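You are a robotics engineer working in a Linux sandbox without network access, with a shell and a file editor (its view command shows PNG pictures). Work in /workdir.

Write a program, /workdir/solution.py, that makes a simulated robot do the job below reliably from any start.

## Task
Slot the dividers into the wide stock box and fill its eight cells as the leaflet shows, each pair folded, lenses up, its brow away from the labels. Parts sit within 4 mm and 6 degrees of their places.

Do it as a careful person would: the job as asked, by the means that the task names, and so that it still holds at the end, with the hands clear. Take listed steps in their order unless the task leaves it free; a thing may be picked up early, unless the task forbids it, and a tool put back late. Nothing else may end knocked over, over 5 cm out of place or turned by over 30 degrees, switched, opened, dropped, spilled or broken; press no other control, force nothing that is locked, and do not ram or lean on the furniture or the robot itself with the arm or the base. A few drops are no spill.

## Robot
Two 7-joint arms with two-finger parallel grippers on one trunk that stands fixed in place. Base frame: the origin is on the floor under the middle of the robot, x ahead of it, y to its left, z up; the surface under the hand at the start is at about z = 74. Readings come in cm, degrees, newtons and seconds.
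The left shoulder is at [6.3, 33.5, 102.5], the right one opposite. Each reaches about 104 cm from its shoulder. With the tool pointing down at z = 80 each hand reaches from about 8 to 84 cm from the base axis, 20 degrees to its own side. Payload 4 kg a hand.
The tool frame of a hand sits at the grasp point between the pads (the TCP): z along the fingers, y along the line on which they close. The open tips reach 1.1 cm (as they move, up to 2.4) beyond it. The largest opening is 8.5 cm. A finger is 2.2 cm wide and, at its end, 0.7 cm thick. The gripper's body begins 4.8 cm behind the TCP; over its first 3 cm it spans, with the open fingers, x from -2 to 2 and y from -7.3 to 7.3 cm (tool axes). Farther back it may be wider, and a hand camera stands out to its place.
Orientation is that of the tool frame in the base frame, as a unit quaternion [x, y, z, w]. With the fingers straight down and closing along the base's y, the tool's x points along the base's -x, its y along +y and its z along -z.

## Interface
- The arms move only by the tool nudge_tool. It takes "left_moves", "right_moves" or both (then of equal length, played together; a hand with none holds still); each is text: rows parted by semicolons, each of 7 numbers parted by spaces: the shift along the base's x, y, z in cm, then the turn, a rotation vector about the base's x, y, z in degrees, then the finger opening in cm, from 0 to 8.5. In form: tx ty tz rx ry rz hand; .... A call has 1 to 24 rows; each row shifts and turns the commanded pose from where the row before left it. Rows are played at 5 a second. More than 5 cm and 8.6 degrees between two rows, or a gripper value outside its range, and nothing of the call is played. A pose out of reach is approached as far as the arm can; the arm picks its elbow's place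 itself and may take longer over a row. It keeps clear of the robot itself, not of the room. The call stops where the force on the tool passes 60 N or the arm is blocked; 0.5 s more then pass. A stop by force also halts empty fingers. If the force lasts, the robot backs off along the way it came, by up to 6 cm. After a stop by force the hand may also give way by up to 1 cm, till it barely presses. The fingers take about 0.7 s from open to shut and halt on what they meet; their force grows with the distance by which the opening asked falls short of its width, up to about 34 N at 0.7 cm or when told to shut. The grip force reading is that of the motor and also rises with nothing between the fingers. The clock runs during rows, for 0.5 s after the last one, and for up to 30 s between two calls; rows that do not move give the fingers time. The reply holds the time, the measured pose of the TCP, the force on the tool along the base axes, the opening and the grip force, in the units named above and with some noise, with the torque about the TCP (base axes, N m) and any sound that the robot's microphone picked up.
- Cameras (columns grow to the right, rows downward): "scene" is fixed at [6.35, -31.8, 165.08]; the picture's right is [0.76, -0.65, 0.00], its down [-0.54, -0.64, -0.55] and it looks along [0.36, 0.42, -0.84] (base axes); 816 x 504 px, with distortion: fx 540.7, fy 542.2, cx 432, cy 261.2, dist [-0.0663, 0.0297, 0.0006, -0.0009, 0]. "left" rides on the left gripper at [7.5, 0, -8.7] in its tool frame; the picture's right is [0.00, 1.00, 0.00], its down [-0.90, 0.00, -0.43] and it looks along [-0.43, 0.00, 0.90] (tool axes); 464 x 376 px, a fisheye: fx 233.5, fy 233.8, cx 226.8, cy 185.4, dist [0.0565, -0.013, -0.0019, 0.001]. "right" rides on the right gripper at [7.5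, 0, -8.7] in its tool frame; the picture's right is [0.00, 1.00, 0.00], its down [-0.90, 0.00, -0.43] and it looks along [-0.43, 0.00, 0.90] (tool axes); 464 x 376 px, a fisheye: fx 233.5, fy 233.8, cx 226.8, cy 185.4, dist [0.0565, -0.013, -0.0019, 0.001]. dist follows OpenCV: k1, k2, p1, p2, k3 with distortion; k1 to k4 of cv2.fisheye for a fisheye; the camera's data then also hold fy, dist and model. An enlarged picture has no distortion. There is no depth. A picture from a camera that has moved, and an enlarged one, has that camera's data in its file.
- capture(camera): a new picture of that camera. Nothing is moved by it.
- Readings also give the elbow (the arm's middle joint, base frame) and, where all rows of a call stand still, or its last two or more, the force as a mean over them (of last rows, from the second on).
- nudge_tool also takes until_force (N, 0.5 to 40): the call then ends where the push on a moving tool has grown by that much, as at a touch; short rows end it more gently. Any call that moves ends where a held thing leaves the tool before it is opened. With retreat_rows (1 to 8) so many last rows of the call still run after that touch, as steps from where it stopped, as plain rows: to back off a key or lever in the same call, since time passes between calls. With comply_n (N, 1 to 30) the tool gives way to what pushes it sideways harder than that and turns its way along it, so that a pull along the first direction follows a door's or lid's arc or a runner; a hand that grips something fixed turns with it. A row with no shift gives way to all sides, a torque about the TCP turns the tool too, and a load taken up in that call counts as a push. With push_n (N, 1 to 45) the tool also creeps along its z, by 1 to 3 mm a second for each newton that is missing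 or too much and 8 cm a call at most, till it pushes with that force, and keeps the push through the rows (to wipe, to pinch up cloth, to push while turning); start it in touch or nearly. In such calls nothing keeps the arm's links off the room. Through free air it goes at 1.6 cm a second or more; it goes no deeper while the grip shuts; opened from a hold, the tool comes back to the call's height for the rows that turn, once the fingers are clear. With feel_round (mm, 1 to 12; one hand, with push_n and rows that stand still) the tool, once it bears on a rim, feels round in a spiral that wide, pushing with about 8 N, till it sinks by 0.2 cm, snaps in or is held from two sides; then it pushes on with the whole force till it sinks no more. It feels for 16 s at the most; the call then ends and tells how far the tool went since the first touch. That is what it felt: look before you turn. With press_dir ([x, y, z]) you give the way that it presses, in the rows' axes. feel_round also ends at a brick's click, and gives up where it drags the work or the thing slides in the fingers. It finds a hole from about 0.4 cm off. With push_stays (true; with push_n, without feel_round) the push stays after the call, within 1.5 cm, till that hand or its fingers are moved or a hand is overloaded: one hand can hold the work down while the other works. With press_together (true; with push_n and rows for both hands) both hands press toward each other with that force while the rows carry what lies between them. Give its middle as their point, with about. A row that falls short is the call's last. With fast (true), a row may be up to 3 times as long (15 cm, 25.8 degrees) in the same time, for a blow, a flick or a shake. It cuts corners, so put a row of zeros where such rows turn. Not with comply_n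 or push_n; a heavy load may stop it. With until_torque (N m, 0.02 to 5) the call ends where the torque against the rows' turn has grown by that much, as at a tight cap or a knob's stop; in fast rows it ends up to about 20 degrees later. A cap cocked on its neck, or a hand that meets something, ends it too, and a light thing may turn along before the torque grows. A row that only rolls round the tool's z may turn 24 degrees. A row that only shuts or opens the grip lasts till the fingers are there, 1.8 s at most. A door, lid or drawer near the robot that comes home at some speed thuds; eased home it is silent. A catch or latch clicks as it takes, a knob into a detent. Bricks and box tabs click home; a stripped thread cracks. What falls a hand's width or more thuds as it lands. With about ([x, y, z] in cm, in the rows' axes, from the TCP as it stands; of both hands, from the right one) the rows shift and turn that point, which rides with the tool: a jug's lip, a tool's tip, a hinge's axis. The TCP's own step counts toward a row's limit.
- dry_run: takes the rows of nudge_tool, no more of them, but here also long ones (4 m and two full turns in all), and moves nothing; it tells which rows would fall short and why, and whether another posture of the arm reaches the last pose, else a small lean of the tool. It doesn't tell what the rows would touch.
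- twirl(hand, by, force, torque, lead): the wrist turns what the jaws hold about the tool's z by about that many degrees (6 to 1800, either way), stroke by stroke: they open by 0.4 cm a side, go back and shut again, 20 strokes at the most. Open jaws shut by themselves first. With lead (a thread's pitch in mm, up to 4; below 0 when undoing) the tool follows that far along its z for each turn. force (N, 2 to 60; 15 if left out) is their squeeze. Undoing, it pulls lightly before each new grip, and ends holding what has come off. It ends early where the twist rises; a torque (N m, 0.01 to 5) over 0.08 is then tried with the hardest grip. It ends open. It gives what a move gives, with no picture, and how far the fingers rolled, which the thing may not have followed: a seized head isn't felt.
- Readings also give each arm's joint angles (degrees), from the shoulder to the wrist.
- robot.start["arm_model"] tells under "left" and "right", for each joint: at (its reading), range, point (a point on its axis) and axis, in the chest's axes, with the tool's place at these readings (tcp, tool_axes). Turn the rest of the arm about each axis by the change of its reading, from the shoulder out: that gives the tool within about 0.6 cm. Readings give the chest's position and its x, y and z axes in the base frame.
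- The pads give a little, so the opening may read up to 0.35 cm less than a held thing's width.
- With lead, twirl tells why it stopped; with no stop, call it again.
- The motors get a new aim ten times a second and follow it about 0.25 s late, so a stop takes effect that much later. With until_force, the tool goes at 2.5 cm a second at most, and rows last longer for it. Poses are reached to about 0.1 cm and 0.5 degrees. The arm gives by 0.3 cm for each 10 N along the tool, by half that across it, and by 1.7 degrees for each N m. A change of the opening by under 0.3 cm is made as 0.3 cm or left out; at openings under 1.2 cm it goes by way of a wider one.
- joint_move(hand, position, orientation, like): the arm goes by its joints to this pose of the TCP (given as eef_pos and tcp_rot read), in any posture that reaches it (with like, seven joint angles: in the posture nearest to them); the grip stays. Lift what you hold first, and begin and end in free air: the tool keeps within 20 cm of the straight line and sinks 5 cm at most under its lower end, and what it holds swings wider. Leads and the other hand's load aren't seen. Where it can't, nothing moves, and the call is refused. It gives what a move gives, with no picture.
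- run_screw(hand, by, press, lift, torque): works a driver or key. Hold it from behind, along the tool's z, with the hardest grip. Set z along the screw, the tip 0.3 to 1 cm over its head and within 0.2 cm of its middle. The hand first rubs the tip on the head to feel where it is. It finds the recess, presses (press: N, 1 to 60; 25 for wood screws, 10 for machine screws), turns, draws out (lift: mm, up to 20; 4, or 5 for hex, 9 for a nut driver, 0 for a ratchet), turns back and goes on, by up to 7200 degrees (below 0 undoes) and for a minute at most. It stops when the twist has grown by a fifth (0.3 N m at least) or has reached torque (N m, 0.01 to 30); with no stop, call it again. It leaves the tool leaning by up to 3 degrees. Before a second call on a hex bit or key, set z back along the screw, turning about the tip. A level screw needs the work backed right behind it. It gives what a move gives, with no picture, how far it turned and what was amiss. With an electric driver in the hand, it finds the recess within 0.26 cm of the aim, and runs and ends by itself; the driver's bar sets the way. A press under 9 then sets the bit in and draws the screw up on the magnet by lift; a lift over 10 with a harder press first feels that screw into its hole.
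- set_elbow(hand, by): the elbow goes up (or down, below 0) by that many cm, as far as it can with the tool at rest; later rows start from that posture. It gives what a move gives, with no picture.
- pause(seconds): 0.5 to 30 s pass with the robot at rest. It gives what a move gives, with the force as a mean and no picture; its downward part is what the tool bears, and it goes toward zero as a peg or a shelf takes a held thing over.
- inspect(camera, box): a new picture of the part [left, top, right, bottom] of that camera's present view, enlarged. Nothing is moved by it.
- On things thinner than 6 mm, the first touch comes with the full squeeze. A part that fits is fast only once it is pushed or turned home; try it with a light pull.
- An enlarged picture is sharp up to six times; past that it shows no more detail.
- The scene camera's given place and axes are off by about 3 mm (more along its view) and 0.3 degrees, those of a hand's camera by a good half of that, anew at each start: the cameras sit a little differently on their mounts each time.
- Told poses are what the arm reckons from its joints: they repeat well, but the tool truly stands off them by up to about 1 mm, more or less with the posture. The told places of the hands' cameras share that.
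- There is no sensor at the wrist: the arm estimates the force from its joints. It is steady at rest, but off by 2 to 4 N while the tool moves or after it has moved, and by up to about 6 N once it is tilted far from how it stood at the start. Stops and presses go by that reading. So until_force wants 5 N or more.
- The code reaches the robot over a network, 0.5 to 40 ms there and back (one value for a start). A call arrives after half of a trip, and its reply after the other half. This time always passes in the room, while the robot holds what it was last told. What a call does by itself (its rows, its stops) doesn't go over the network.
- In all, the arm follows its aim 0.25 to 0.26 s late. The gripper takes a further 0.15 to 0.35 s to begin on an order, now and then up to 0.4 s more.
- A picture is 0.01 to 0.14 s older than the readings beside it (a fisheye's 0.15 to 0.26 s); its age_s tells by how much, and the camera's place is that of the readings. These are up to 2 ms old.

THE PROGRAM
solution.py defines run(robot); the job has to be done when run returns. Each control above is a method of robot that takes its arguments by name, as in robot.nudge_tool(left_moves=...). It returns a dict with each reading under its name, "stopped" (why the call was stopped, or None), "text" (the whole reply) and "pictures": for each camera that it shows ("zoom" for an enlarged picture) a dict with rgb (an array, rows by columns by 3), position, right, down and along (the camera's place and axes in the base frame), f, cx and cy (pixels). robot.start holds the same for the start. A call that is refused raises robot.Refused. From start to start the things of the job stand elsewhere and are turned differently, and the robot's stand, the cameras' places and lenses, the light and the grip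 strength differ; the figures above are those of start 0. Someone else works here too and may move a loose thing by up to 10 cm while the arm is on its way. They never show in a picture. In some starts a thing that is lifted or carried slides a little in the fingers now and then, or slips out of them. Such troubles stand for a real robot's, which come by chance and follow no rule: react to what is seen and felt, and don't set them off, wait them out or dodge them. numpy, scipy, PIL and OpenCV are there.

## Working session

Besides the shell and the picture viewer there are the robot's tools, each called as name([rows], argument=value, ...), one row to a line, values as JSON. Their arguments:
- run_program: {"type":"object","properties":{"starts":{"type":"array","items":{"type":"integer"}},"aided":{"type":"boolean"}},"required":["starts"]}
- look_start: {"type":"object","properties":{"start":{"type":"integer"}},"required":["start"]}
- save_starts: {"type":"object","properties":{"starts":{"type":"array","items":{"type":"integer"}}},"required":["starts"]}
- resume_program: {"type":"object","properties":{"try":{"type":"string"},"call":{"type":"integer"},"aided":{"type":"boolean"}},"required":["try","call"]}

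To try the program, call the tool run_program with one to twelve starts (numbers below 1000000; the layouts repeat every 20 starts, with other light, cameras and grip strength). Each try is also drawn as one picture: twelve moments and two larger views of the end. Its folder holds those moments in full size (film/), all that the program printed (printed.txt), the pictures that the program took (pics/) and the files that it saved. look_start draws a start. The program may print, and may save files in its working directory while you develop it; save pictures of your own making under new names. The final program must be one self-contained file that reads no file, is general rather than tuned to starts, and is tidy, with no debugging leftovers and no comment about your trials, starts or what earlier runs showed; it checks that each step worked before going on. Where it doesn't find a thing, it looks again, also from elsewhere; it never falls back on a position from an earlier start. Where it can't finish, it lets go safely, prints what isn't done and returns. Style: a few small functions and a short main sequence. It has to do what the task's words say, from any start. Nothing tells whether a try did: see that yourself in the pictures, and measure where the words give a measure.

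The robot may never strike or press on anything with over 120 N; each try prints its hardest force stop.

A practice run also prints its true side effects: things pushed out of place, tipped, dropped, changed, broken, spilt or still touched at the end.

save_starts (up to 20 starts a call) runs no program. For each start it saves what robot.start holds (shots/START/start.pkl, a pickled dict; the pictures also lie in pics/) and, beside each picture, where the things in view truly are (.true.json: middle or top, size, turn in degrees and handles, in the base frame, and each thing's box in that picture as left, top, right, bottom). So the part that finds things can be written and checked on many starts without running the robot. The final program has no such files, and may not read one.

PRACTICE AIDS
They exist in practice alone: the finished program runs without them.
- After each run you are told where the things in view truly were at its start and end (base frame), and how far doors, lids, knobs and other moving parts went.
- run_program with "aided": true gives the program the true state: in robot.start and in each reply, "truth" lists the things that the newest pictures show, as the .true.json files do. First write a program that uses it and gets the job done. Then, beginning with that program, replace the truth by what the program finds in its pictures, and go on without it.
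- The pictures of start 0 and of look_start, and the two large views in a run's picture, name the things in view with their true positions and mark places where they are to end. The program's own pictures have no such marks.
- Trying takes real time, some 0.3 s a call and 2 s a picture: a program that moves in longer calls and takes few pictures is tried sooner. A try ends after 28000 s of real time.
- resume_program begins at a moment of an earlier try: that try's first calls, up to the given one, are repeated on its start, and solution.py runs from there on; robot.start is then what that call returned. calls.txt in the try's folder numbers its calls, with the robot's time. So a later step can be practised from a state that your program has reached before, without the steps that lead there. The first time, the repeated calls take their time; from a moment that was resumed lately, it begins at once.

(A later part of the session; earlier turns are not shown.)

```bash
cd /workdir; sed -n 1,420p solution.py
```

```text
"""Slots the dividers into the wide stock box and fills its eight cells as the leaflet shows.

Lengths are in cm and angles in degrees; a pose is a 4 x 4 matrix in the base frame.
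"""
from collections import namedtuple
from contextlib import suppress
from functools import lru_cache
from itertools import count, cycle, product

import cv2
import numpy as np
from scipy import ndimage
from scipy.optimize import least_squares
from scipy.spatial import cKDTree
from scipy.spatial.transform import Rotation

inv, norm = np.linalg.inv, np.linalg.norm


class Failed(Exception):
    """A step did not work out."""


# ---------------------------------------------------------------- geometry

def frame(x=0.0, y=0.0, z=0.0, yaw=0.0, pitch=0.0, roll=0.0):
    T = np.eye(4)
    T[:3, :3] = Rotation.from_euler('ZYX', [yaw, pitch, roll], degrees=True).as_matrix()
    T[:3, 3] = x, y, z
    return T


def offset(v):
    """The pose given by a shift and a rotation vector."""
    T = frame(*v[:3])
    T[:3, :3] = Rotation.from_rotvec(v[3:], degrees=True).as_matrix()
    return T


def difference(A, B):
    """Shift and rotation vector of B in the axes of A."""
    T = inv(A) @ B
    return np.r_[T[:3, 3], Rotation.from_matrix(T[:3, :3]).as_rotvec(degrees=True)]


def apply(T, points):
    return np.asarray(points, float) @ T[:3, :3].T + T[:3, 3]


def up(T, height):
    return frame(z=height) @ T


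def yaw_of(T):
    """The heading of a pose, taken from its y axis so that it holds for any pitch."""
    return np.degrees(np.arctan2(-T[0, 1], T[1, 1]))


def pitch_of(T):
    return np.degrees(np.arctan2(-T[2, 0], T[2, 2]))


def unit(v):
    return v / (norm(v, axis=-1, keepdims=True) + 1e-12)


# ---------------------------------------------------------------- the kit
# The box's frame lies in the middle of its rim: x away from the labels, which face the robot, y to the left.
# A divider's frame lies in the middle of its top edge, x along it.
# A pair's frame has x toward the brow and z out of the lenses.

TABLE, RIM_OVER_TABLE, RIM_OVER_BOARD, BOX_DEPTH = 74.0, 4.4, 3.5, 3.1
DIVIDER_HEIGHT, DIVIDER_LENGTH = 4.2, {'brown': 23.9, 'white': 32.9}
SEATS = {**{('brown', place): frame(0, y, 1.1) for place, y in (('left', 14.9), ('middle', 0), ('right', -14.9))},
         **{('white', place): frame(x, 0, 1.1, 90) for place, x in (('near', -5.9), ('middle', 0), ('far', 5.9))}}
ROWS = {'blue': 8.85, 'green': 2.95, 'yellow': -2.95, 'red': -8.85}
COLUMNS = {'sunglasses': 7.45, 'reading glasses': -7.45}
RESTING, PAIR_HEIGHT = frame(roll=4.5), 1.3
CELLS = {(colour, kind): frame(ROWS[colour], COLUMNS[kind], PAIR_HEIGHT - BOX_DEPTH) @ RESTING
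         for kind in COLUMNS for colour in ROWS}
DOWN = frame(roll=180)


def in_box(box, T):
    return np.all(abs((inv(box) @ T)[:2, 3]) < (13.4, 19.5))


def stripe(start, end, width, normal=(0, 0, 1)):
    """Pieces of a thin face (or of an edge, at width 0): rows of middle, half span, direction across and width."""
    start, span = np.array(start, float), np.subtract(end, start)
    n = max(1, round(norm(span)))
    return np.array([[*start + span * (i + 0.5) / n, *span * 0.4 / n, *unit(np.cross(span, normal)), width]
                     for i in range(n)])


def wire(scale):
    """A folded pair as a chain of balls: rows of x, y, z, radius and whether it belongs to the front."""
    scale = np.array([scale, 1, 1, 1])
    rim = [(1.35, 5.87, .32, .27), (.05, 5.89, .32, .17), (-1.24, 5.53, .31, .16), (-1.9, 4.77, .36, .16),
           (-2.08, 3.37, .46, .16), (-1.89, 1.92, .55, .16), (-1.16, 1.21, .57, .16), (0, .92, .57, .17),
           (1.28, .96, .64, .28), (1.98, 1.76, .6, .31), (2.1, 3.5, .52, .31), (1.97, 5, .36, .32)]
    front = [[(1.42, 6.77, -.12, .26), *rim, rim[0]], [(.66, .85, .57, .19), (1.02, 0, .67, .28)]]
    temples = [[(1.48, 6.59, -.46, .23), (1.38, .57, -.56, .19), (.8, -2.66, -.61, .16), (-1.3, -5.6, -.61, .17)],
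               [(1.53, -6.53, -.52, .24), (1.41, -.45, -1.05, .17), (.8, 2.56, -1.44, .14), (-1.34, 5.53, -1.65, .2)]]
    lines = [line * scale * [1, side, 1, 1] for line in front for side in (1, -1)]
    lines += [np.r_[line[:2] * scale, line[2:]] for line in temples]
    return np.array([[*ball, i < 4] for i, line in enumerate(lines) for a, b in zip(line, line[1:])
                     for ball in np.linspace(a, b, round(norm(b - a) / 0.12), endpoint=False)])


WIRES = {'sunglasses': wire(1.0), 'reading glasses': wire(0.79)}
LENSES = np.array([[x, y * side, 0.4] for x, y, side in product((-0.7, 0, 0.7), (2.4, 3.4, 4.4), (1, -1))])
RIM = np.vstack([stripe([x, -16, 0], [x, 16, 0], 0.7) for x in (-12, 12)] +
                [stripe([-11, y, 0], [11, y, 0], 0.3) for y in (-16.72, 16.72)])
TOPS = {seat: stripe(*apply(T, np.outer([-0.45, 0.45], [DIVIDER_LENGTH[seat[0]], 0, 0])), 0.3)
        for seat, T in SEATS.items()}
PADS = np.vstack([stripe(np.multiply(a, [1, s, 1]), np.multiply(b, [1, s, 1]), 0, n) for s in (1, -1) for a, b, n in (
    ([0.96, 4.45, 1.1], [0.96, 4.6, 1.1], (0, 0, 1)), ([0.96, 4.6, 1.1], [0.96, 4.75, 1.1], (0, 0, 1)),
    ([-0.8, 4.23, 1.1], [0.7, 4.23, 1.1], (0, 0, 1)), ([-1.08, 4.25, -1.0], [-1.08, 4.23, 0.7], (1, 0, 0)))])
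WALLS = np.vstack([np.linspace((x, -16.7, top - z), (x, 16.7, top - z), 90) for z in (0.15, 1.4, 2.6, 3.6)
                   for x, top in ((-12, 0), (-11.8, 0), (-5.9, 1.1), (0, 1.1), (5.9, 1.1), (11.8, 0), (12, 0))] +
                  [np.linspace((-12, y, top - z), (12, y, top - z), 70) for z in (0.15, 1.4, 2.6, 3.6)
                   for y, top in ((-16.7, 0), (-14.9, 1.1), (0, 1.1), (14.9, 1.1), (16.7, 0))])


# ---------------------------------------------------------------- pictures

# Half the outline of the shut and of the open gripper, where its camera sees it on the tool's yz plane.
SHUT = np.array([(0, -4.2), (0, -4.2), (0, -2.2), (0, 1), (0, 4.1),
                 (1.1, 4.1), (1.7, -.1), (3.4, -.7), (7.6, -5.7), (9, -11)])
OPEN = np.array([(0, -4.2), (2.8, -4.2), (3.8, -3.3), (3.9, 0), (4.9, 2.5),
                 (5.8, 2.5), (6.8, -1.7), (8.9, -2.6), (9.1, -6.6), (9, -11)])


def log_colours(picture, blur):
    return np.log(cv2.GaussianBlur(np.asarray(picture['rgb'], np.float32), (0, 0), blur) + 8)


class View:
    """A fisheye picture with the pose of its camera and a mask of what the gripper leaves clear."""

    def __init__(self, picture, tool, mount, opening, scale):
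        self.camera, self.eye, self.scale = tool @ mount, (tool @ mount)[:3, 3], scale
        self.focus = scale * np.array([picture['f'], picture['fy']])
        self.centre = scale * np.array([picture['cx'], picture['cy']]) - 0.5
        self.bend = [*picture['dist'][::-1], 1]
        self.log = cv2.resize(log_colours(picture, 0.6), None, fx=scale, fy=scale)
        half = SHUT + (OPEN - SHUT) * (max(opening, 0) / 8.5) ** np.array([1, 2.5])
        gripper = self.project(apply(tool, np.insert(np.r_[half, half[::-1] * [-1, 1]], 0, 0, axis=1)))
        clear = np.zeros(self.log.shape[:2], np.float32)
        cv2.circle(clear, self.centre.astype(int).tolist(), int(1.1 * self.focus[0]), 1, -1)
        self.clear = cv2.erode(cv2.fillPoly(clear, [gripper.round().astype(np.int32)], 0), np.ones((5 * scale,) * 2))

    def parts(self, points):
        """The ninths of the picture that show these points: left, top, right and bottom in the camera's pixels."""
        size = np.array(self.clear.shape[::-1]) // (3 * self.scale)
        cells = np.clip(self.project(points)[self.shows(points)] // (size * self.scale), 0, 2).astype(int)
        return [np.r_[cell * size, (cell + 1) * size] for cell in np.unique(cells, axis=0)]

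    def sharpen(self, part, zoom):
        """Takes the fine detail of that part from an enlargement, which has no distortion and its own exposure."""
        left, top, right, bottom = part * self.scale
        y, x = np.mgrid[top:bottom, left:right]
        rays = self.rays(np.c_[x.ravel(), y.ravel()]) @ self.camera[:3, :3]
        pixels = np.float32(rays[:, :2] / rays[:, 2:] * zoom['f'] + [zoom['cx'] - 0.5, zoom['cy'] - 0.5])
        fine = cv2.remap(log_colours(zoom, 0.8), pixels.reshape(*x.shape, 2), None, cv2.INTER_LINEAR,
                         borderMode=cv2.BORDER_REPLICATE)
        self.log[y, x] = fine + cv2.blur(self.log[y, x] - fine, (61, 61))

    def project(self, points):
        p = apply(inv(self.camera), points)
        r = norm(p[..., :2], axis=-1, keepdims=True) + 1e-9
        angle = np.arctan2(r, p[..., 2:])
        return p[..., :2] / r * angle * np.polyval(self.bend, angle ** 2) * self.focus + self.centre

    def rays(self, pixels):
        p = (pixels - self.centre) / self.focus
        table = np.linspace(0, 1.5, 300)
        angle = np.interp(norm(p, axis=1, keepdims=True), table * np.polyval(self.bend, table ** 2), table)
        return np.c_[unit(p) * np.sin(angle), np.cos(angle)] @ self.camera[:3, :3].T

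    def ground(self, rays, z):
        return self.eye + rays[:, :3] * (z - self.eye[2]) / np.minimum(rays[:, 2:3], -0.05)

    def sample(self, image, points):
        pixels = self.project(points).astype(np.float32).reshape(len(points), -1, 2)
        return cv2.remap(image, pixels, None, cv2.INTER_LINEAR).reshape(points.shape[:-1] + image.shape[2:])

    def shows(self, points):
        return self.sample(self.clear, points) > 0.9

    @lru_cache(16)
    def tint(self, colour, least=0.25):
        """Mask of the pixels that have this frame colour, without its blur into the dark."""
        u, v = self.log[..., 0] - self.log[..., 1], self.log[..., 1] - self.log[..., 2]
        light, clipped, cool = self.log.max(2), self.log[..., 0] > 5.45, 0.4 * cv2.blur(v, (41, 41)).clip(0) - v
        tests = {'red': (u, u - 0.8 * v), 'yellow': (v - 1.3 * u, 4 * u + clipped), 'blue': (cool, cool - 0.3 * u),
                 'green': (0.7 * v - 0.85 * u, 4 * v, 0.25 - 2.5 * u - clipped)}[colour]
        light = light * (np.min(tests, axis=0) > least)
        return (light > np.maximum(cv2.dilate(light, np.ones((3, 3))) - 0.5 / (4 * least), 3.7)).astype(np.float32)


# ---------------------------------------------------------------- seeing the box and the dividers

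STEP = 0.025


def cross_sections(view, T, model, shifts):
    """The colours across each piece of a model, and whether the picture shows them."""
    points = apply(T, model[:, None, None, :3] + model[:, None, None, 6:9] * shifts[:, None, None] +
                   model[:, None, None, 3:6] * np.linspace(-1, 1, 5)[:, None])
    return view.sample(view.log, points).mean(2), view.shows(points).all(2)


def stripe_response(view, T, model, reach):
    """How much each piece looks like the middle of a lit top face, for sideways shifts up to reach."""
    n, pad = int(reach / STEP), 24
    shifts = np.arange(-n - pad, n + pad + 1) * STEP
    colour, shown = cross_sections(view, T, model, shifts)
    edge = norm(np.roll(colour, -2, 1) - np.roll(colour, 2, 1), axis=2) * shown
    light, half = colour.mean(2), np.round(model[:, 9:] / 2 / STEP).astype(int)

    def at(image, shift):
        return np.take_along_axis(image, np.arange(pad, pad + 2 * n + 1) + shift, 1)
    lit = at(light, 0 * half) > np.minimum(at(light, -half - 5), at(light, half + 5))
    return np.sqrt(at(edge, -half) * at(edge, half)) * lit, shifts[pad:-pad]


def brink_response(view, T, model, reach, side):
    """The same for a view from one side: the top is lighter than the face and differs from what lies behind."""
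    shifts = np.arange(-int(reach / STEP), int(reach / STEP) + 1) * STEP
    (behind, _), (rear, _), (top, shown), (face, _), (lower, _) = (
        cross_sections(view, T, model, shifts + side * y) for y in (-0.23, -0.07, 0.09, 0.21, 0.5))
    steps = np.minimum((top - face).mean(2), (top - lower).mean(2)), abs(rear - behind).mean(2) - 0.01
    return 0.8 * np.clip(steps, 0, 0.15).sum(0) * shown, shifts


def match_stripes(view, T, model, reach):
    """Model points, the pixels at which they show, and weighted picture directions across their stripes."""
    response, shifts = stripe_response(view, T, model, reach)
    best, peak = response.argmax(1), response.max(1)
    good = (peak > 0.04) & (best > 0) & (best < len(shifts) - 1)
    if not good.any():
        return np.zeros((1, 3)), np.zeros((1, 2)), np.zeros((1, 2))
    near = (np.maximum(response - 0.7 * peak[:, None], 0) * (abs(shifts - shifts[best, None]) < 0.13))[good]
    model = model[good]
    seen = model[:, :3] + model[:, 6:9] * (near @ shifts / near.sum(1))[:, None]
    pixels, along, across = (view.project(apply(T, seen + 0.1 * d)) for d in (0, model[:, 3:6], model[:, 6:9]))
    normal = unit(along - pixels)[:, ::-1] * [1, -1]
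    per_cm = 10 * abs(((across - pixels) * normal).sum(1))
    return model[:, :3], pixels, normal * (np.minimum(peak[good] / 0.12, 1) / np.maximum(per_cm, 10))[:, None]


def fit_stripes(view, T, model, spread, reaches):
    """The pose near T at which a model of thin faces best explains the picture."""
    v, spread = np.zeros(6), np.array(spread)
    for reach in reaches:
        points, pixels, normal = match_stripes(view, T @ offset(v * spread), model, reach)

        def misfit(v):
            r = ((view.project(apply(T @ offset(v * spread), points)) - pixels) * normal).sum(1) / (0.13 * reach)
            return np.r_[np.sign(r) * np.sqrt(2 * np.log1p(r * r / 2)), v]
        v = least_squares(misfit, np.zeros(6), max_nfev=30, xtol=1e-4, ftol=1e-4).x
    return T @ offset(v * spread)


def camera_from_pads(view, tool):
    """The camera's true pose, from where it sees the wide-open finger pads against a light ground."""
    ground = np.median(view.sample(view.log, apply(tool, [[0, y, 1.1] for y in range(-3, 4)]))[:, 0])
    view.log, view.clear[:] = np.maximum(view.log[..., [0, 0, 0]], ground - 0.4), 1
    seen = fit_stripes(view, tool, PADS, [0.22] * 3 + [0.1] * 3, (0.8, 0.3, 0.15))
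    return tool @ inv(seen) @ view.camera


def fit_box(view, T, tops, reaches=(0.6, 0.3, 0.2), rise=0.1):
    """The share of these tops of walls and dividers that the view confirms, and the pose of the box near T."""
    T = fit_stripes(view, T, tops, [1, 1, rise, 0.01, 0.01, 3], reaches)
    confirmed = stripe_response(view, T, tops, 0.12)[0].max(1) > 0.05
    return confirmed.sum() / max(view.shows(apply(T, tops[:, :3])).sum(), 0.4 * len(tops)), T


def plan_view(view, T, half, step):
    """The picture laid flat on the xy plane of T, rows along x; the last channel tells where it shows that plane."""
    x, y = np.meshgrid(*[np.arange(-half, half + step / 2, step)] * 2, indexing='ij')
    return view.sample(np.dstack([view.log, view.clear]), apply(T, np.stack([x, y, 0 * x], -1)))


def turned(plan, angle):
    """A plan view in axes that are turned by this angle about its middle."""
    middle = (len(plan) - 1) / 2
    return cv2.warpAffine(plan, cv2.getRotationMatrix2D((middle, middle), -angle, 1), plan.shape[:2])


def ridges(plan, gap, slack):
    """From 0 to 1: how much a plan view is lighter than on both sides, this many pixels away along y."""
    light, shown = plan[..., 0] + plan[..., 1] + plan[..., 2], plan[..., 3] > 0.9
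    sides = np.maximum(np.roll(light, gap, 1), np.roll(light, -gap, 1))
    shown = shown & np.roll(shown, gap, 1) & np.roll(shown, -gap, 1)
    return cv2.dilate(np.clip((light - sides) / 0.36, 0, 1) * shown, np.ones((1, slack)))


def search_box(view, around, tops):
    """Like fit_box, from afar: looks for four light wall tops round a warm-coloured floor."""
    half, step = 45, 0.2
    whole, found = plan_view(view, around, half, step), []
    for yaw in np.arange(-39, 40, 1.5):
        plan = turned(whole, yaw)
        sides = cv2.blur(ridges(plan, 3, 5), (1, 110))
        ends = cv2.blur(ridges(plan.transpose(1, 0, 2), 4, 5).T, (160, 1))
        warm = np.clip(plan[..., 0] - plan[..., 2], 0, 0.5) * plan[..., 3]
        beside = cv2.blur(warm, (40, 110))
        score = (np.roll(sides, 84, 1) + np.roll(sides, -84, 1) + np.roll(ends, 60, 0) + np.roll(ends, -60, 0) +
                 6 * (cv2.blur(warm, (160, 110)) - np.maximum(np.roll(beside, 120, 1), np.roll(beside, -120, 1))))
        x, y = np.array(np.unravel_index(score.argmax(), score.shape)) * step - half
        found.append((score.max(), around @ frame(yaw=yaw) @ frame(x, y)))
    T = best_of(found)[1]
    return best_of(fit_box(view, T @ frame(y=y), tops, (0.9, 0.5, 0.25), 0.3) for y in (0, -1.4, 1.4))


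def search_dividers(views, box, kind):
    """Rough poses of dividers that stand beside the box, the clearest first: light lines on which two views agree."""
    half, step, length, least = 60, 0.1, DIVIDER_LENGTH[kind], 0.35 if kind == 'brown' else 0.6
    around = box @ frame(z=DIVIDER_HEIGHT - RIM_OVER_BOARD, yaw=yaw_of(SEATS[kind, 'middle']))
    plans, found, n = [plan_view(view, around, half, step) for view in views], [], round(length / step)
    for yaw in np.arange(-6, 7, 1.5):
        once = twice = np.float32(0)
        for lines in (ridges(turned(plan, yaw), 4, 3) for plan in plans):
            once, twice = np.maximum(once, lines), np.maximum(twice, np.minimum(once, lines))
        beyond = cv2.blur(twice, (1, 30))
        score = cv2.blur(twice, (1, n)) - 0.25 * (np.roll(beyond, n // 2 + 18, 0) + np.roll(beyond, -n // 2 - 18, 0))
        for peak in np.argwhere((score > least) & (score == cv2.dilate(score, np.ones((n, 15))))):
            found.append((score[tuple(peak)], around @ frame(yaw=yaw) @ frame(*peak * step - half)))
    kept = []
    for _, T in sorted(found, key=lambda f: -f[0]):
        beside = not any(in_box(box, T @ frame(x)) for x in (-length / 4, length / 4))
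        if beside and all(norm(difference(K, T)[:2] / [length, 2]) > 1 for K in kept):
            kept.append(T)
    return kept


def top_lines(view, T, length, reach):
    """From 0 to 1, by piece along the x of T and by sideways shift: how much it looks like a divider's top."""
    model, aside = stripe([length / 2, 0, 0], [-length / 2, 0, 0], 0.3), apply(inv(T), view.eye)[1]
    response, shifts = (stripe_response(view, T, model, reach) if abs(aside) < 4 else
                        brink_response(view, T, model, reach, np.sign(aside)))
    return np.tanh(response / 0.2), model[:, 0], shifts, view.shows(apply(T, model[:, :3]))


def sight_plane(view, T, length, low, high, trust=0.5):
    """The plane through the camera and a divider's top, sought from y = low to high, with some trust in T."""
    lines, along, shifts, shown = top_lines(view, T, length, max(-low, high))
    a, b = (ends.ravel() for ends in np.meshgrid(*[np.flatnonzero((shifts >= low) & (shifts <= high))] * 2))
    lines = lines[np.arange(len(along)), np.round(a[:, None] + np.outer(b - a, along / length + 0.5)).astype(int)]
    best = (lines.sum(1) * np.exp(-trust * np.maximum(abs(shifts[a]), abs(shifts[b])).clip(0.3))).argmax()
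    if np.sum(lines[best] > 0.2) < 0.65 * max(shown.sum(), 0.5 * length):
        raise Failed('no divider to be seen there')
    ends = apply(T, [[-length / 2, shifts[a[best]], 0], [length / 2, shifts[b[best]], 0]])
    normal = unit(np.cross(*(ends - view.eye)))
    return np.r_[normal, -normal @ view.eye]


def divider_in_planes(T, length, planes):
    """The pose of a divider near T whose top lies in both planes."""
    local = np.array(planes) @ T
    ends = apply(T, [[x, *np.linalg.solve(local[:, 1:3], -local[:, 3] - local[:, 0] * x)]
                     for x in (-length / 2, length / 2)])
    x, y, z = unit(ends[1] - ends[0])
    return frame(*ends.mean(0), np.degrees(np.arctan2(y, x)), -np.degrees(np.arcsin(z)))


def divider_shift(beside, over, T, length):
    """How far a divider lies along the x of T: its top runs through both views, up to an upright edge."""
    x, face, run = np.arange(-9, 9, STEP), 0.15 * np.sign(apply(inv(T), beside.eye)[1]), 0
    for lines, along, _, shown in (top_lines(view, T, length + 20, 0.1) for view in (beside, over)):
        run += np.clip(length / 2 + 0.5 - abs(along - x[:, None]), 0, 1) @ ((lines.max(1) - 0.4) * shown)
    points = apply(T, [[(end, face * (z < 0), z) for z in (0, -0.45, -1, -1.6)] for end in x + length / 2])
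    slope = ndimage.gaussian_filter1d(beside.sample(beside.log, points), 3, axis=0, order=1) / STEP
    edge = norm(slope, axis=2) * beside.shows(points)
    clarity = np.tanh(edge / 0.5).mean(1) * np.exp(0.7 * (run - run.max()))
    if clarity.max() < 0.3:
        raise Failed('its end does not show')
    edge = edge.mean(1) * (abs(x - x[clarity.argmax()]) < 0.5)
    return np.average(x, weights=np.maximum(edge - 0.6 * edge.max(), 0))


def face_corners(kind):
    """The outline of a divider's face with its three slots, about its middle and with y toward its top edge."""
    half, (pitch, side) = DIVIDER_LENGTH[kind] / 2, (5.9, 1) if kind == 'brown' else (14.9, -1)
    slot = (-0.58, 2.1), (-0.21, 1.5), (-0.21, -0.07), (0.21, -0.07), (0.21, 1.5), (0.58, 2.1)
    slots = [(x + i * pitch, y) for i in (-1, 0, 1) for x, y in slot]
    return np.array([(x, y * side, 0) for x, y in ((half, -2.1), (-half, -2.1), (-half, 2.1), *slots, (half, 2.1))])


def fit_face(view, kind, T):
    """The share of its outline that is confirmed, and the pose of the upper face of a divider that lies near T."""
    corners = face_corners(kind)
    model = np.vstack([stripe(a, b, 0) for a, b in zip(corners, np.roll(corners, 1, 0))])
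    T = fit_stripes(view, T, model, [1, 1, 1.5, 12, 8, 3], (0.9, 0.5, 0.25, 0.15))
    return np.mean(stripe_response(view, T, model, 0.1)[0].max(1) > 0.04), T


def search_face(view, box, kind):
    """Like fit_face, for the place in the view whose edges are most like that outline."""
    half, step, corners, found = 30, 0.15, face_corners(kind)[:, :2], []
    middle = np.round((corners.max(0) + 0.4) / step).astype(int)
    pixels = np.int32(corners / step + middle + 0.5)[:, ::-1]
    lines = cv2.GaussianBlur(cv2.polylines(np.zeros(2 * middle + 1, np.float32), [pixels], True, 1), (0, 0), 1.5)
    for z, yaw, flip in product((-3, -1.2, 0.8), range(-12, 13, 3), (0, 180)):
        around = frame(*view.eye[:2], box[2, 3] + z, yaw_of(box @ SEATS[kind, 'middle']) + yaw + flip)
        plan = plan_view(view, around, half, step)
        edges = np.tanh(norm(np.gradient(plan[..., :3], axis=(0, 1)), axis=(0, 3)) / 0.06) * plan[..., 3]
        match = cv2.matchTemplate(edges, lines, cv2.TM_CCOEFF)
        x, y = (np.unravel_index(match.argmax(), match.shape) + middle) * step - half
        found.append((match.max(), around @ frame(x, y)))
    return fit_face(view, kind, best_of(found)[1])


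# ---------------------------------------------------------------- seeing the glasses

def best_of(scored):
```

View /workdir/runs/041_start204/film.png

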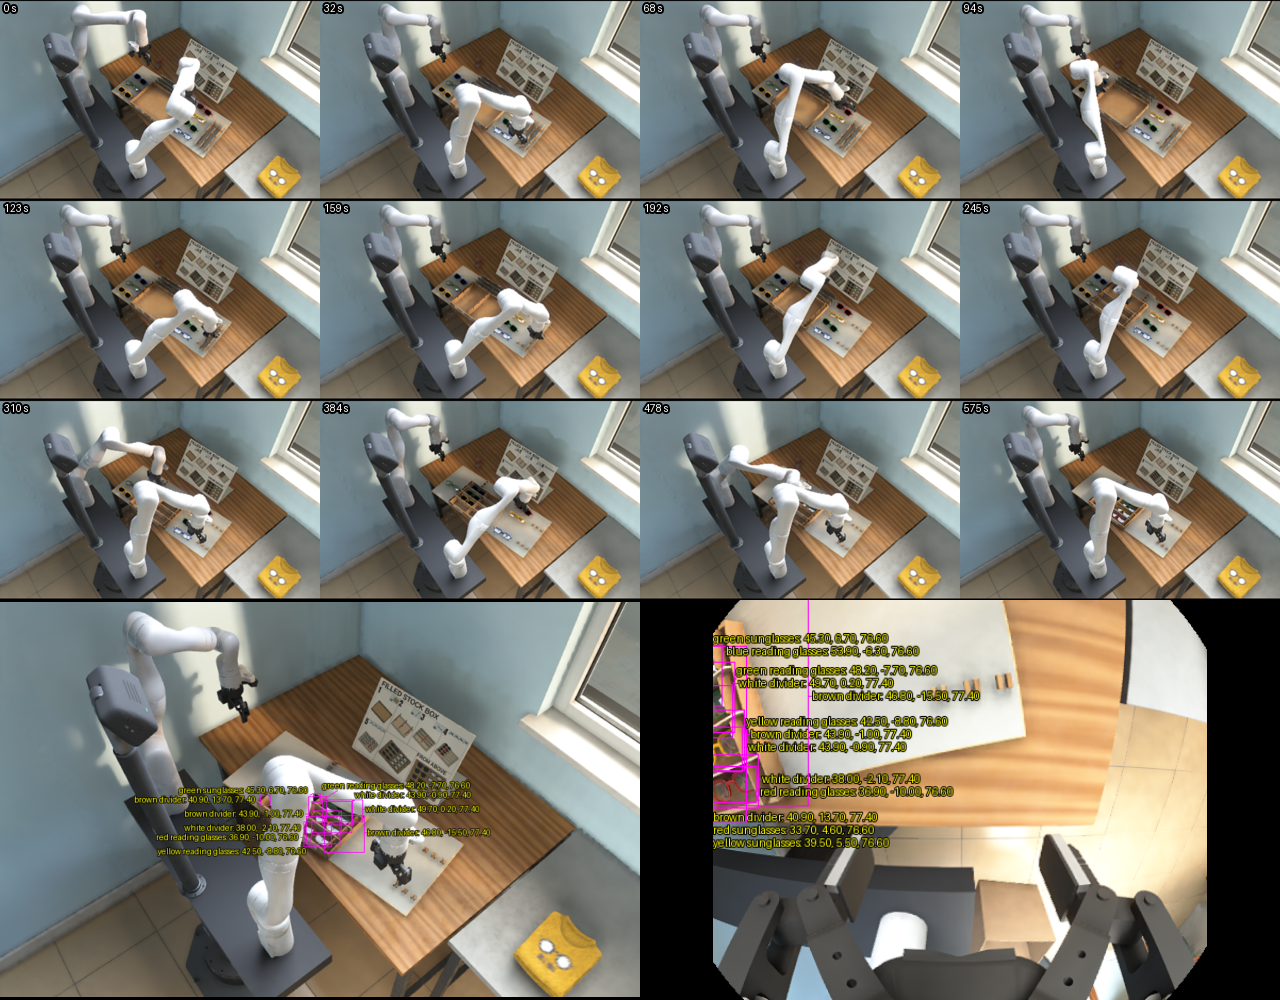

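```bash
cd /workdir; sed -n 420,840p solution.py
```

```text
def best_of(scored):
    return max(scored, key=lambda item: item[0], default=(0, None))


@lru_cache(16)
def outline(view, colour):
    """The border of all that has this colour: rows of a ray and the outward direction across it."""
    mask = view.tint(colour)
    border = np.r_[np.argwhere(np.diff(mask, axis=0)) + [0.5, 0], np.argwhere(np.diff(mask, axis=1)) + [0, 0.5]]
    slopes = [ndimage.map_coordinates(s, border.T, order=1) for s in np.gradient(cv2.GaussianBlur(mask, (0, 0), 1))]
    rays = view.rays(border[:, ::-1])
    return np.c_[rays, unit(view.rays((border - unit(np.transpose(slopes)))[:, ::-1]) - rays)]


def wire_gaps(view, border, T, balls):
    """For each border ray: the ball that would make it, the outward direction, the gap that way and the distance."""
    eye, rays, out = apply(inv(T), view.eye), border[:, :3] @ T[:3, :3], border[:, 3:] @ T[:3, :3]
    near = cKDTree(unit(balls[:, :3] - eye)).query(rays - out * 0.22 / norm(eye), 6)[1]
    aside = balls[near, :3] + balls[near, 3:4] * out[:, None] - eye
    aside -= (aside * rays[:, None]).sum(2, keepdims=True) * rays[:, None]
    best = np.arange(len(rays)), norm(aside, axis=2).argmin(1)
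    return balls[near[best], :3], out, (aside[best] * out).sum(1), norm(aside[best], axis=1)


def unhidden(balls, eye):
    """The balls of a pair without those of the temples that lie behind its lenses."""
    if eye[2] < 3:
        return balls
    x, y, _ = (eye + (balls[:, :3] - eye) * (eye[2] - 0.4) / (eye[2] - balls[:, 2:3])).T
    return balls[(balls[:, 4] > 0) | (abs(x) > balls[:, 0].max()) | (abs(y) > 6) | (abs(y) < 0.9)]


def fit_pair(views, name, T, spread, reach):
    """A score from 0 to 1 and the pose near T at which the pair follows the border of its colour in these views."""
    sights, balls = [], WIRES[name[1]]
    for view in views:
        border = outline(view, name[0])
        border = border[wire_gaps(view, border, T, balls)[3] < 1.5 * reach]
        if len(border) < 60:
            return 0, T
        sights.append((view, border[::len(border) // 500 + 1], unhidden(balls, apply(inv(T), view.eye))))
    v, prior = np.zeros(6), np.diag(np.array(spread, float) ** -2)
    for near in np.maximum(reach * 0.8 ** np.arange(14), 0.2):
        found = [wire_gaps(view, border, T @ offset(v), shown) for view, border, shown in sights]
        points, out, gap, distance = map(np.concatenate, zip(*found))
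        slope = np.c_[out, np.radians(np.cross(points, out))]
        weight = 200 / len(gap) / near ** 2 / (1 + (distance / near) ** 4)
        v -= 1.3 * np.linalg.solve(prior + slope.T @ (slope * weight[:, None]), prior @ v + slope.T @ (gap * weight))
    T = T @ offset(v)
    return min(pair_score(view, border, name, T) for view, border, _ in sights), T


def pair_score(view, border, name, T):
    """How well a pair of this colour and kind at T explains the picture; lenses down needs clear evidence."""
    (colour, kind), balls = name, WIRES[name[1]]
    explained = np.mean(np.exp(-(wire_gaps(view, border, T, balls)[3] / 0.25) ** 2))
    front = apply(T, balls[balls[:, 4] > 0, :3])
    covered = view.sample(view.tint(colour, 0.1), front)
    covered = covered.sum() / max(np.maximum(view.shows(front), covered).sum(), 0.6 * len(front))
    dark = np.mean(view.sample(view.log, apply(T, LENSES)).max(1) < 3.9)
    doubt = 0.4 if abs(unit(view.eye - T[:3, 3]) @ T[:3, 2]) > 0.5 else 0.8
    lenses = (1 if (dark > 0.3) == (kind == 'sunglasses') else doubt) * (1 if T[2, 2] > -0.5 else 0.85)
    return explained * covered * lenses


def pair_guesses(view, border, z):
    """Poses to start from, for each patch of the border that is about as long as a pair."""
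    points = view.ground(border, z)[:, :2]
    points = points[norm(points - view.eye[:2], axis=1) < 32]
    cells = tuple(np.round((points - view.eye[:2]) / 0.4).astype(int).T + 82)
    grid = np.zeros((165, 165), bool)
    grid[cells] = True
    labels = ndimage.label(ndimage.binary_dilation(grid))[0][cells]
    for patch in (points[labels == label] for label in np.flatnonzero(np.bincount(labels) > 60)):
        axes = np.linalg.eigh(np.cov(patch.T))[1]
        low, high = np.percentile(patch @ axes, [1, 99], axis=0)
        if 8 < high[1] - low[1] < 18:
            yaw = np.degrees(np.arctan2(axes[1, 0], axes[0, 0]))
            for flip, pitch in product((0, 180), (0, 66, 180, -70)):
                yield frame(*axes @ (low + high) / 2, z, yaw + flip, pitch) @ RESTING


def search_pair(view, name, z, *starts):
    """Like fit_pair, for the best of all that the view shows at about this height."""
    score, T = best_of(fit_pair([view], name, T, [1.5, 1.5, 1, 5, 20, 10], 1.5)
                       for T in (*starts, *pair_guesses(view, outline(view, name[0]), z)))
    if not score:
        return 0, None
    level = abs(pitch_of(T)) < 17
    T = T @ frame(pitch=-pitch_of(T) * level)
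    return fit_pair([view], name, T, [0.5, 0.5, 0.5, 3, 0.5 if level else 10, 5], 0.5)


# ---------------------------------------------------------------- moving

WIDE, PAIR_OPENING, DIVIDER_OPENING, LIFT = 8.5, 5.7, 1.4, 7.8
CAMERA, LINKS, WRIST = frame(7.5, 0, -8.7), (42.1, 31.4), 31
# The wrist's distance and bearing from the shoulder, the upper arm's lean, the wrist's bend and the tool's twist.
Posture = namedtuple('Posture', 'stretch bearing lean bend twist')


def cheapest(options, complaint):
    """The rest of the option that begins with the lowest cost."""
    cost, *rest = min(options, key=lambda option: option[0], default=[np.inf])
    if cost == np.inf:
        raise Failed(complaint)
    return rest


class Hand:
    """An arm with its gripper and its camera."""

    def __init__(self, robot, name):
        self.robot, self.name, self.side = robot, name, 1 if name == 'left' else -1
        self.shoulder, self.opening, self.source = np.array([6.3, 33.5 * self.side, 102.5]), WIDE, None
        self.read(robot.start)
        camera = np.eye(4)
        camera[:3] = np.transpose([robot.start['pictures'][name][k] for k in ('right', 'down', 'along', 'position')])
        self.mount = inv(self.pose) @ camera

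    def read(self, reply):
        self.pose = frame(*reply[self.name + '_eef_pos'])
        self.pose[:3, :3] = Rotation.from_quat(reply[self.name + '_tcp_rot']).as_matrix()
        self.width = reply[self.name + '_gripper_width']
        self.joints, self.elbow = reply[self.name + '_joint angles'], reply[self.name + '_elbow']

    def view(self, sharp=None):
        """What the camera sees, with enlargements worked in round the points that have to be sharp."""
        picture = self.robot.capture(camera=self.name)['pictures'][self.name]
        view = View(picture, self.pose, self.mount, self.width, 1 if sharp is None else 3)
        for part in () if sharp is None else view.parts(sharp):
            view.sharpen(part, self.robot.inspect(camera=self.name, box=part.tolist())['pictures']['zoom'])
        return view

    def posture(self, T):
        """How the arm stands with its tool at T and its elbow up."""
        x, y, z = apply(T, [0, 0, -WRIST]) - self.shoulder
        stretch, bearing = norm([x, y, z]), np.degrees(np.arctan2(y, x))
        slope = np.degrees(np.arcsin(z / stretch))
        upper, fore = (np.degrees(np.arccos(np.clip((stretch ** 2 + a * a - b * b) / (2 * stretch * a), -1, 1)))
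                       for a, b in (LINKS, LINKS[::-1]))
        ahead, aside, above = T[:3, 2] @ frame(yaw=bearing, pitch=fore - slope)[:3, :3]
        bend = np.degrees(np.arccos(ahead)) * (1 if -above > 0.5 * abs(aside) else -1)
        return Posture(stretch, bearing, 90 - slope - upper, bend, (yaw_of(T @ DOWN) - bearing + 180) % 360 - 180)

    def strain(self, T):
        """0 for an easy pose, and 1 at the end of the reach, at the other shoulder or short of where a joint flips."""
        stretch, _, lean, bend, twist = self.posture(T)
        room = norm((apply(T, [0, 0, -WRIST]) - self.shoulder * [1, -1, 1])[:2])
        return max(0, (stretch - 70.8) / 2, (28.5 - stretch) / 2, (13 - lean) / 4, (18 - bend) / 9, (bend - 106) / 6,
                   (abs(twist) - 140) / 22, (15 - room) / 2)

    def swing(self, T):
        """Goes to T by the joints, into the posture with the elbow up and the wrist unwound."""
        arm = self.posture(T)
        like = np.array([-arm.bearing * self.side, arm.lean, 0, 90, 0, arm.bend, -arm.twist * self.side])
        with suppress(self.robot.Refused):
            self.read(self.robot.joint_move(hand=self.name, position=T[:3, 3].tolist(), like=like.tolist(),
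                                            orientation=Rotation.from_matrix(T[:3, :3]).as_quat().tolist()))

    def straighten(self):
        """Brings the arm back to that posture where it has drifted."""
        if min(self.joints[1], self.joints[5]) < 0:
            high = frame(*self.pose[:2, 3], TABLE + 26, yaw_of(self.pose @ DOWN), -10) @ DOWN
            high[0, 3] = max(high[0, 3], 48)
            self.go(up(self.pose, high[2, 3] - self.pose[2, 3]))
            self.swing(high)
        elif abs((self.elbow - self.shoulder) @ frame(yaw=self.posture(self.pose).bearing)[:3, 1]) > 10:
            self.read(self.robot.set_elbow(hand=self.name, by=20))

    def rows(self, A, B, step):
        """Rows from A to B that go round the shoulder and turn the tool the way that the wrist allows."""
        start, end = self.posture(A), self.posture(B)
        spin = np.radians([0, 0, end.bearing + end.twist - start.bearing - start.twist])
        rest = (Rotation.from_matrix(B[:3, :3] @ A[:3, :3].T) * Rotation.from_rotvec(-spin)).as_rotvec()
        for n in count(int(np.degrees(norm(spin) + norm(rest)) / 8) + 2):
            places = np.linspace(A[:3, 3], B[:3, 3], n) - self.shoulder
            radius = norm(places[:, :2], axis=1, keepdims=True)
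            places[:, :2] *= np.maximum(min(radius[0, 0], radius[-1, 0], 42) / radius, 1)
            shifts = np.diff(places, axis=0)
            if norm(shifts, axis=1).max() < step:
                break
        turns = [Rotation.from_rotvec(rest * t) * Rotation.from_rotvec(spin * t) for t in np.linspace(0, 1, n)]
        return [[*shift, *(b * a.inv()).as_rotvec(degrees=True)] for shift, a, b in zip(shifts, turns, turns[1:])]

    def play(self, rows, **limits):
        for i in range(0, len(rows), 24):
            text = '; '.join(' '.join(f'{v:.4f}' for v in (*row, self.opening)) for row in rows[i:i + 24])
            reply = self.robot.nudge_tool(**{self.name + '_moves': text}, **limits)
            self.read(reply)
            if reply['stopped']:
                return False
        return True

    def go(self, *poses, step=4.0, **limits):
        """Moves through these poses and tells whether it came to the last one without a stop."""
        rows = [row for A, B in zip((self.pose, *poses), poses) for row in self.rows(A, B, step)]
        return self.play(rows, **limits) and norm(self.pose[:3, 3] - poses[-1][:3, 3]) < 0.5

    def move(self, *poses, step=4.0):
        """Moves through free air and comes to rest."""
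        if not self.go(*poses, poses[-1], step=step):
            raise Failed(f'the {self.name} hand was stopped on its way')

    def feel(self, *poses, force=7):
        """Goes down through these poses till it bears on something; returns the height that is left."""
        for _ in range(3):
            before = self.pose[2, 3]
            if self.go(*poses, step=0.8, until_force=force) or before - self.pose[2, 3] < 0.15:
                break
            poses = [T for T in poses if T[2, 3] < self.pose[2, 3] + 0.05] or poses[-1:]
            if self.pose[2, 3] - poses[-1][2, 3] < 0.5:
                break
        return self.pose[2, 3] - poses[-1][2, 3]

    def grip(self, opening):
        self.opening = opening
        self.play([[0] * 6] * 3)

    def take(self, narrowest, widest):
        opening = self.opening
        self.grip(0)
        if not narrowest < self.width < widest:
            self.grip(opening)
            raise Failed('the fingers did not close on it')
        self.source = self.pose

    def let_go(self):
        """Opens just enough and backs out along the fingers."""
        self.source = None
        if not self.opening:
            self.grip(max(self.width + 0.55, DIVIDER_OPENING))
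        if self.pose[2, 3] < TABLE + LIFT + 2:
            back = self.pose @ frame(z=-4)
            self.go(back, up(back, 4), step=2)

    def put_back(self):
        """Returns what the fingers still hold to where it was taken, or else sets it down where it is, and lets go."""
        if self.source is not None:
            self.grip(0)
            if self.width > 0.1:
                over = up(self.source, LIFT)
                if not self.go(up(self.pose, max(0, over[2, 3] - self.pose[2, 3])), over):
                    self.source = up(self.pose, self.source[2, 3] - self.pose[2, 3])
                wiggle = zip(np.linspace(1.6, 0.5, 11), cycle((0, 0.2, 0, -0.2)))
                self.feel(*(up(self.source, z) @ frame(y=y) for z, y in wiggle), self.source)
        self.let_go()


class Bench:
    """The two hands, of which one works at a time, and what they have seen."""

    def __init__(self, robot):
        self.hands = [Hand(robot, 'right'), Hand(robot, 'left')]
        self.hand = self.hands[0]
        self.box, self.support = None, 1  # the box's pose, and how well the latest view confirmed it
        self.seated, self.filled = [], set()  # the dividers and the pairs that were measured in their places
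        self.views, self.spares = [], {}  # the latest survey, and by kind the dividers that it showed
        self.seen, self.spots = {}, {}  # by pair: where it was seen last, and the spot from which it was taken

    def strain(self, hand, *poses):
        """A hand's highest strain at these poses; infinite out of reach, off the table or where the other one waits."""
        worst = 0
        for T in poses:
            tip, arm = hand.side * apply(inv(self.box) @ T, [[0, 0, 0], [0, 0, -45]])[:, 1]
            worst = max(worst, hand.strain(T), tip < -22.5, (arm - 46) / 5)
        return worst if worst < 1 else np.inf

    def rise(self, hand, height):
        if hand.pose[2, 3] < height - 2:
            hand.move(up(hand.pose, height - hand.pose[2, 3]), step=2)

    def park(self, hand):
        self.rise(hand, self.box[2, 3] + 8)
        y, z = apply(self.box, [40 - self.box[0, 3], 42 * hand.side, 14])[1:]
        hand.move(up(hand.pose, max(0, z - hand.pose[2, 3])), frame(40, y, z + 2) @ DOWN)

    def travel(self, hand, opening, *poses, height=8.0):
        """Goes up to this height over the rim, across to the first pose and on through the others."""
        if hand is not self.hand:
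            self.park(self.hand)
            self.hand = hand
        height += self.box[2, 3]
        self.rise(hand, height)
        hand.straighten()
        hand.opening = opening
        hand.move(*(up(T, height - T[2, 3]) for T in (hand.pose, poses[0]) if T[2, 3] < height - 0.5), *poses)

    def hand_over(self, taker, tool, source):
        """The other hand takes the thin thing held out to it; whichever hand is left empty backs out and parks."""
        giver, taker.opening = self.hand, 3
        with suppress(Failed):
            taker.move(tool @ frame(z=-9), tool @ frame(z=-3))
            taker.go(tool, step=0.8, until_force=7)
            taker.take(0.1, 0.6)
            self.hand, taker.source, giver.source = taker, source, None
        empty = giver if self.hand is taker else taker
        empty.grip(PAIR_OPENING)
        empty.move(empty.pose @ frame(z=-8))
        self.park(empty)

    def look(self, T, aside=0.0, height=21.0, hands=None, sharp=None):
        """A view from above T, heading along its x; the camera leans where the arm would not reach otherwise."""
        options = []
        for hand, lean, roll in product(hands or self.hands, (0, 15, -15, 30, -30, 45), (0, 15, -15)):
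            eye = frame(*T[:3, 3], yaw_of(T)) @ frame(-height * np.tan(np.radians(lean)), aside, height)
            tool = eye @ frame(roll=roll - np.degrees(aside / height)) @ frame(pitch=-14 - lean) @ DOWN @ inv(CAMERA)
            cost = abs(lean) + 0.8 * abs(roll) + 10 * (hand is not self.hand) + 14 * self.strain(hand, tool)
            options.append((cost, hand, tool))
        hand, tool = cheapest(options, 'no hand can look there')
        self.travel(hand, WIDE, tool)
        return self.glance(sharp)

    def glance(self, sharp=None):
        """A view from where the working hand is; over the box it also updates the box's pose."""
        view, self.support = self.hand.view(sharp), 1
        x, y, z = apply(inv(self.box), view.eye)
        if abs(x) < 16 and abs(y) < 15.7 and z > 13:
            tops = np.vstack([RIM, *(TOPS[seat] for seat in self.seated)])
            self.support, T = fit_box(view, self.box, tops)
            if self.support < 0.9 and abs(x) < 10 and abs(y) < 9 and z > 18:
                elsewhere = search_box(view, self.box, tops)
                self.support, T = elsewhere if elsewhere[0] > 0.9 else (self.support, T)
            if self.support > 0.8:
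                self.box = T
        return view

    def aim(self, sharp=None):
        """A glance before something is lowered, which must not go into a box that has moved away."""
        view = self.glance(sharp)
        if self.support < 0.65:
            raise Failed('the box is not where it was')
        return view

    def recover(self):
        """Frees the hand after a step that failed, and finds the box again."""
        self.hand.put_back()
        for x, y in ((0, 0), (5, -6), (5, 6), (-4, 0)):
            with suppress(Failed):
                self.look(self.box @ frame(x, y), height=24)
                if self.support > 0.8:
                    return
        raise Failed('the box is not to be seen')

    def find_box(self):
        for x, y, z in ((43, 17, 104), (50, 17, 110), (43, 32, 110)):
            for hand in self.hands:
                hand.swing(frame(x, y * hand.side, z, pitch=-12) @ DOWN)
                hand.grip(WIDE)
            around = frame(x, 0, TABLE + RIM_OVER_TABLE)
            support, T = best_of(search_box(hand.view(), around, RIM) for hand in self.hands)
            if support > 0.8:
                self.box = T
                return self.park(self.hands[1])
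        raise Failed('the box is not to be seen')

    def calibrate(self, hand):
        """Finds how a camera sits on its hand, with the box's floor as the ground for the finger pads."""
        for x in (9, 7, 11):
            view = self.look(self.box @ frame(x, 4 * hand.side), height=20, hands=[hand])
            hand.mount = inv(hand.pose) @ camera_from_pads(view, hand.pose)
            support, T = search_box(self.look(self.box @ frame(x - 7), height=22, hands=[hand]), self.box, RIM)
            if support > 0.75:
                self.box = T
                return
        raise Failed(f'the {hand.name} camera does not confirm the box')

    def survey(self):
        """Looks over the whole table, each time from other places."""
        shift = np.random.default_rng().uniform(-4, 4, 2) if self.views else (0, 0)
        self.views = []
        for y, x in ((28, 2), (42, 2), (42, 16), (28, 16), (0, 16), (0, 2), (-28, 2), (-28, 16), (-42, 16), (-42, 2)):
            with suppress(Failed):
                self.views.append(self.look(self.box @ frame(x + shift[0], y + shift[1] * (abs(y) < 40)), height=24))


# ---------------------------------------------------------------- the dividers

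ATTEMPTS = 8
FINGERTIP, TOP_OF_FACE = frame(z=-2.4), frame(0, DIVIDER_HEIGHT / 2, -0.15, roll=-90)
# A divider's pose in its rack, the hand that fits it, which way round that faces along it, and its grasp.
Spare = namedtuple('Spare', 'kind rack hand facing grasp')


def standing_spares(bench, kind):
    """Rough poses of the dividers of this kind that the survey shows beside the box, the nearest first."""
    missing = sum(seat[0] == kind and seat not in bench.seated for seat in SEATS)
    found = search_dividers(bench.views, bench.box, kind)[:missing]
    return sorted(found, key=lambda T: norm(difference(bench.box, T)[:2]))


def next_spare(bench, kind):
    if not bench.spares.get(kind):
        bench.survey()
        bench.spares = {sort: standing_spares(bench, sort) for sort in DIVIDER_LENGTH}
    if not bench.spares[kind]:
        raise Failed('none is to be seen')
    return bench.spares[kind].pop(0)


def plan_divider(bench, kind, T, seat):
    """How to bring the divider at T to its seat, with the fingers clear of the crossing dividers."""
    options = []
    shifts = (0, -3, 3, -6, -8) if kind == 'brown' else (-2.2, 2.7, -6, 6, -9)
    for hand, yaw, shift, pitch in product(bench.hands, (0, 180), shifts, (15, 5, 25, 35)):
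        facing, grasp = frame(yaw=yaw), frame(shift, 0, -2, pitch=-pitch) @ DOWN @ FINGERTIP
        poses = [up(place @ facing @ grasp, height) for place in (T, seat) for height in (0, LIFT)]
        cost = abs(shift) + abs(pitch - 15) / 8 + max(abs(hand.posture(P).twist) for P in poses) / 40
        options.append((cost + (hand is not bench.hand) + 4 * bench.strain(hand, *poses), hand, facing, grasp))
    return Spare(kind, T, *cheapest(options, 'no hand reaches both it and its place'))


def stands_at(T, place, length, rise=0.65):
    """Whether both ends of a divider are where they would be in this place."""
    _, y, z = apply(inv(place) @ T, [[-length / 2, 0, 0], [length / 2, 0, 0]]).T
    return abs(y).max() < 0.45 and -1.2 < z.min() and z.max() < rise


def locate_divider(bench, kind, T, hand):
    """The pose of the divider near T, from one view beside it and one straight over it."""
    length, inside, y = DIVIDER_LENGTH[kind], in_box(bench.box, T), (inv(bench.box) @ T)[1, 3]
```

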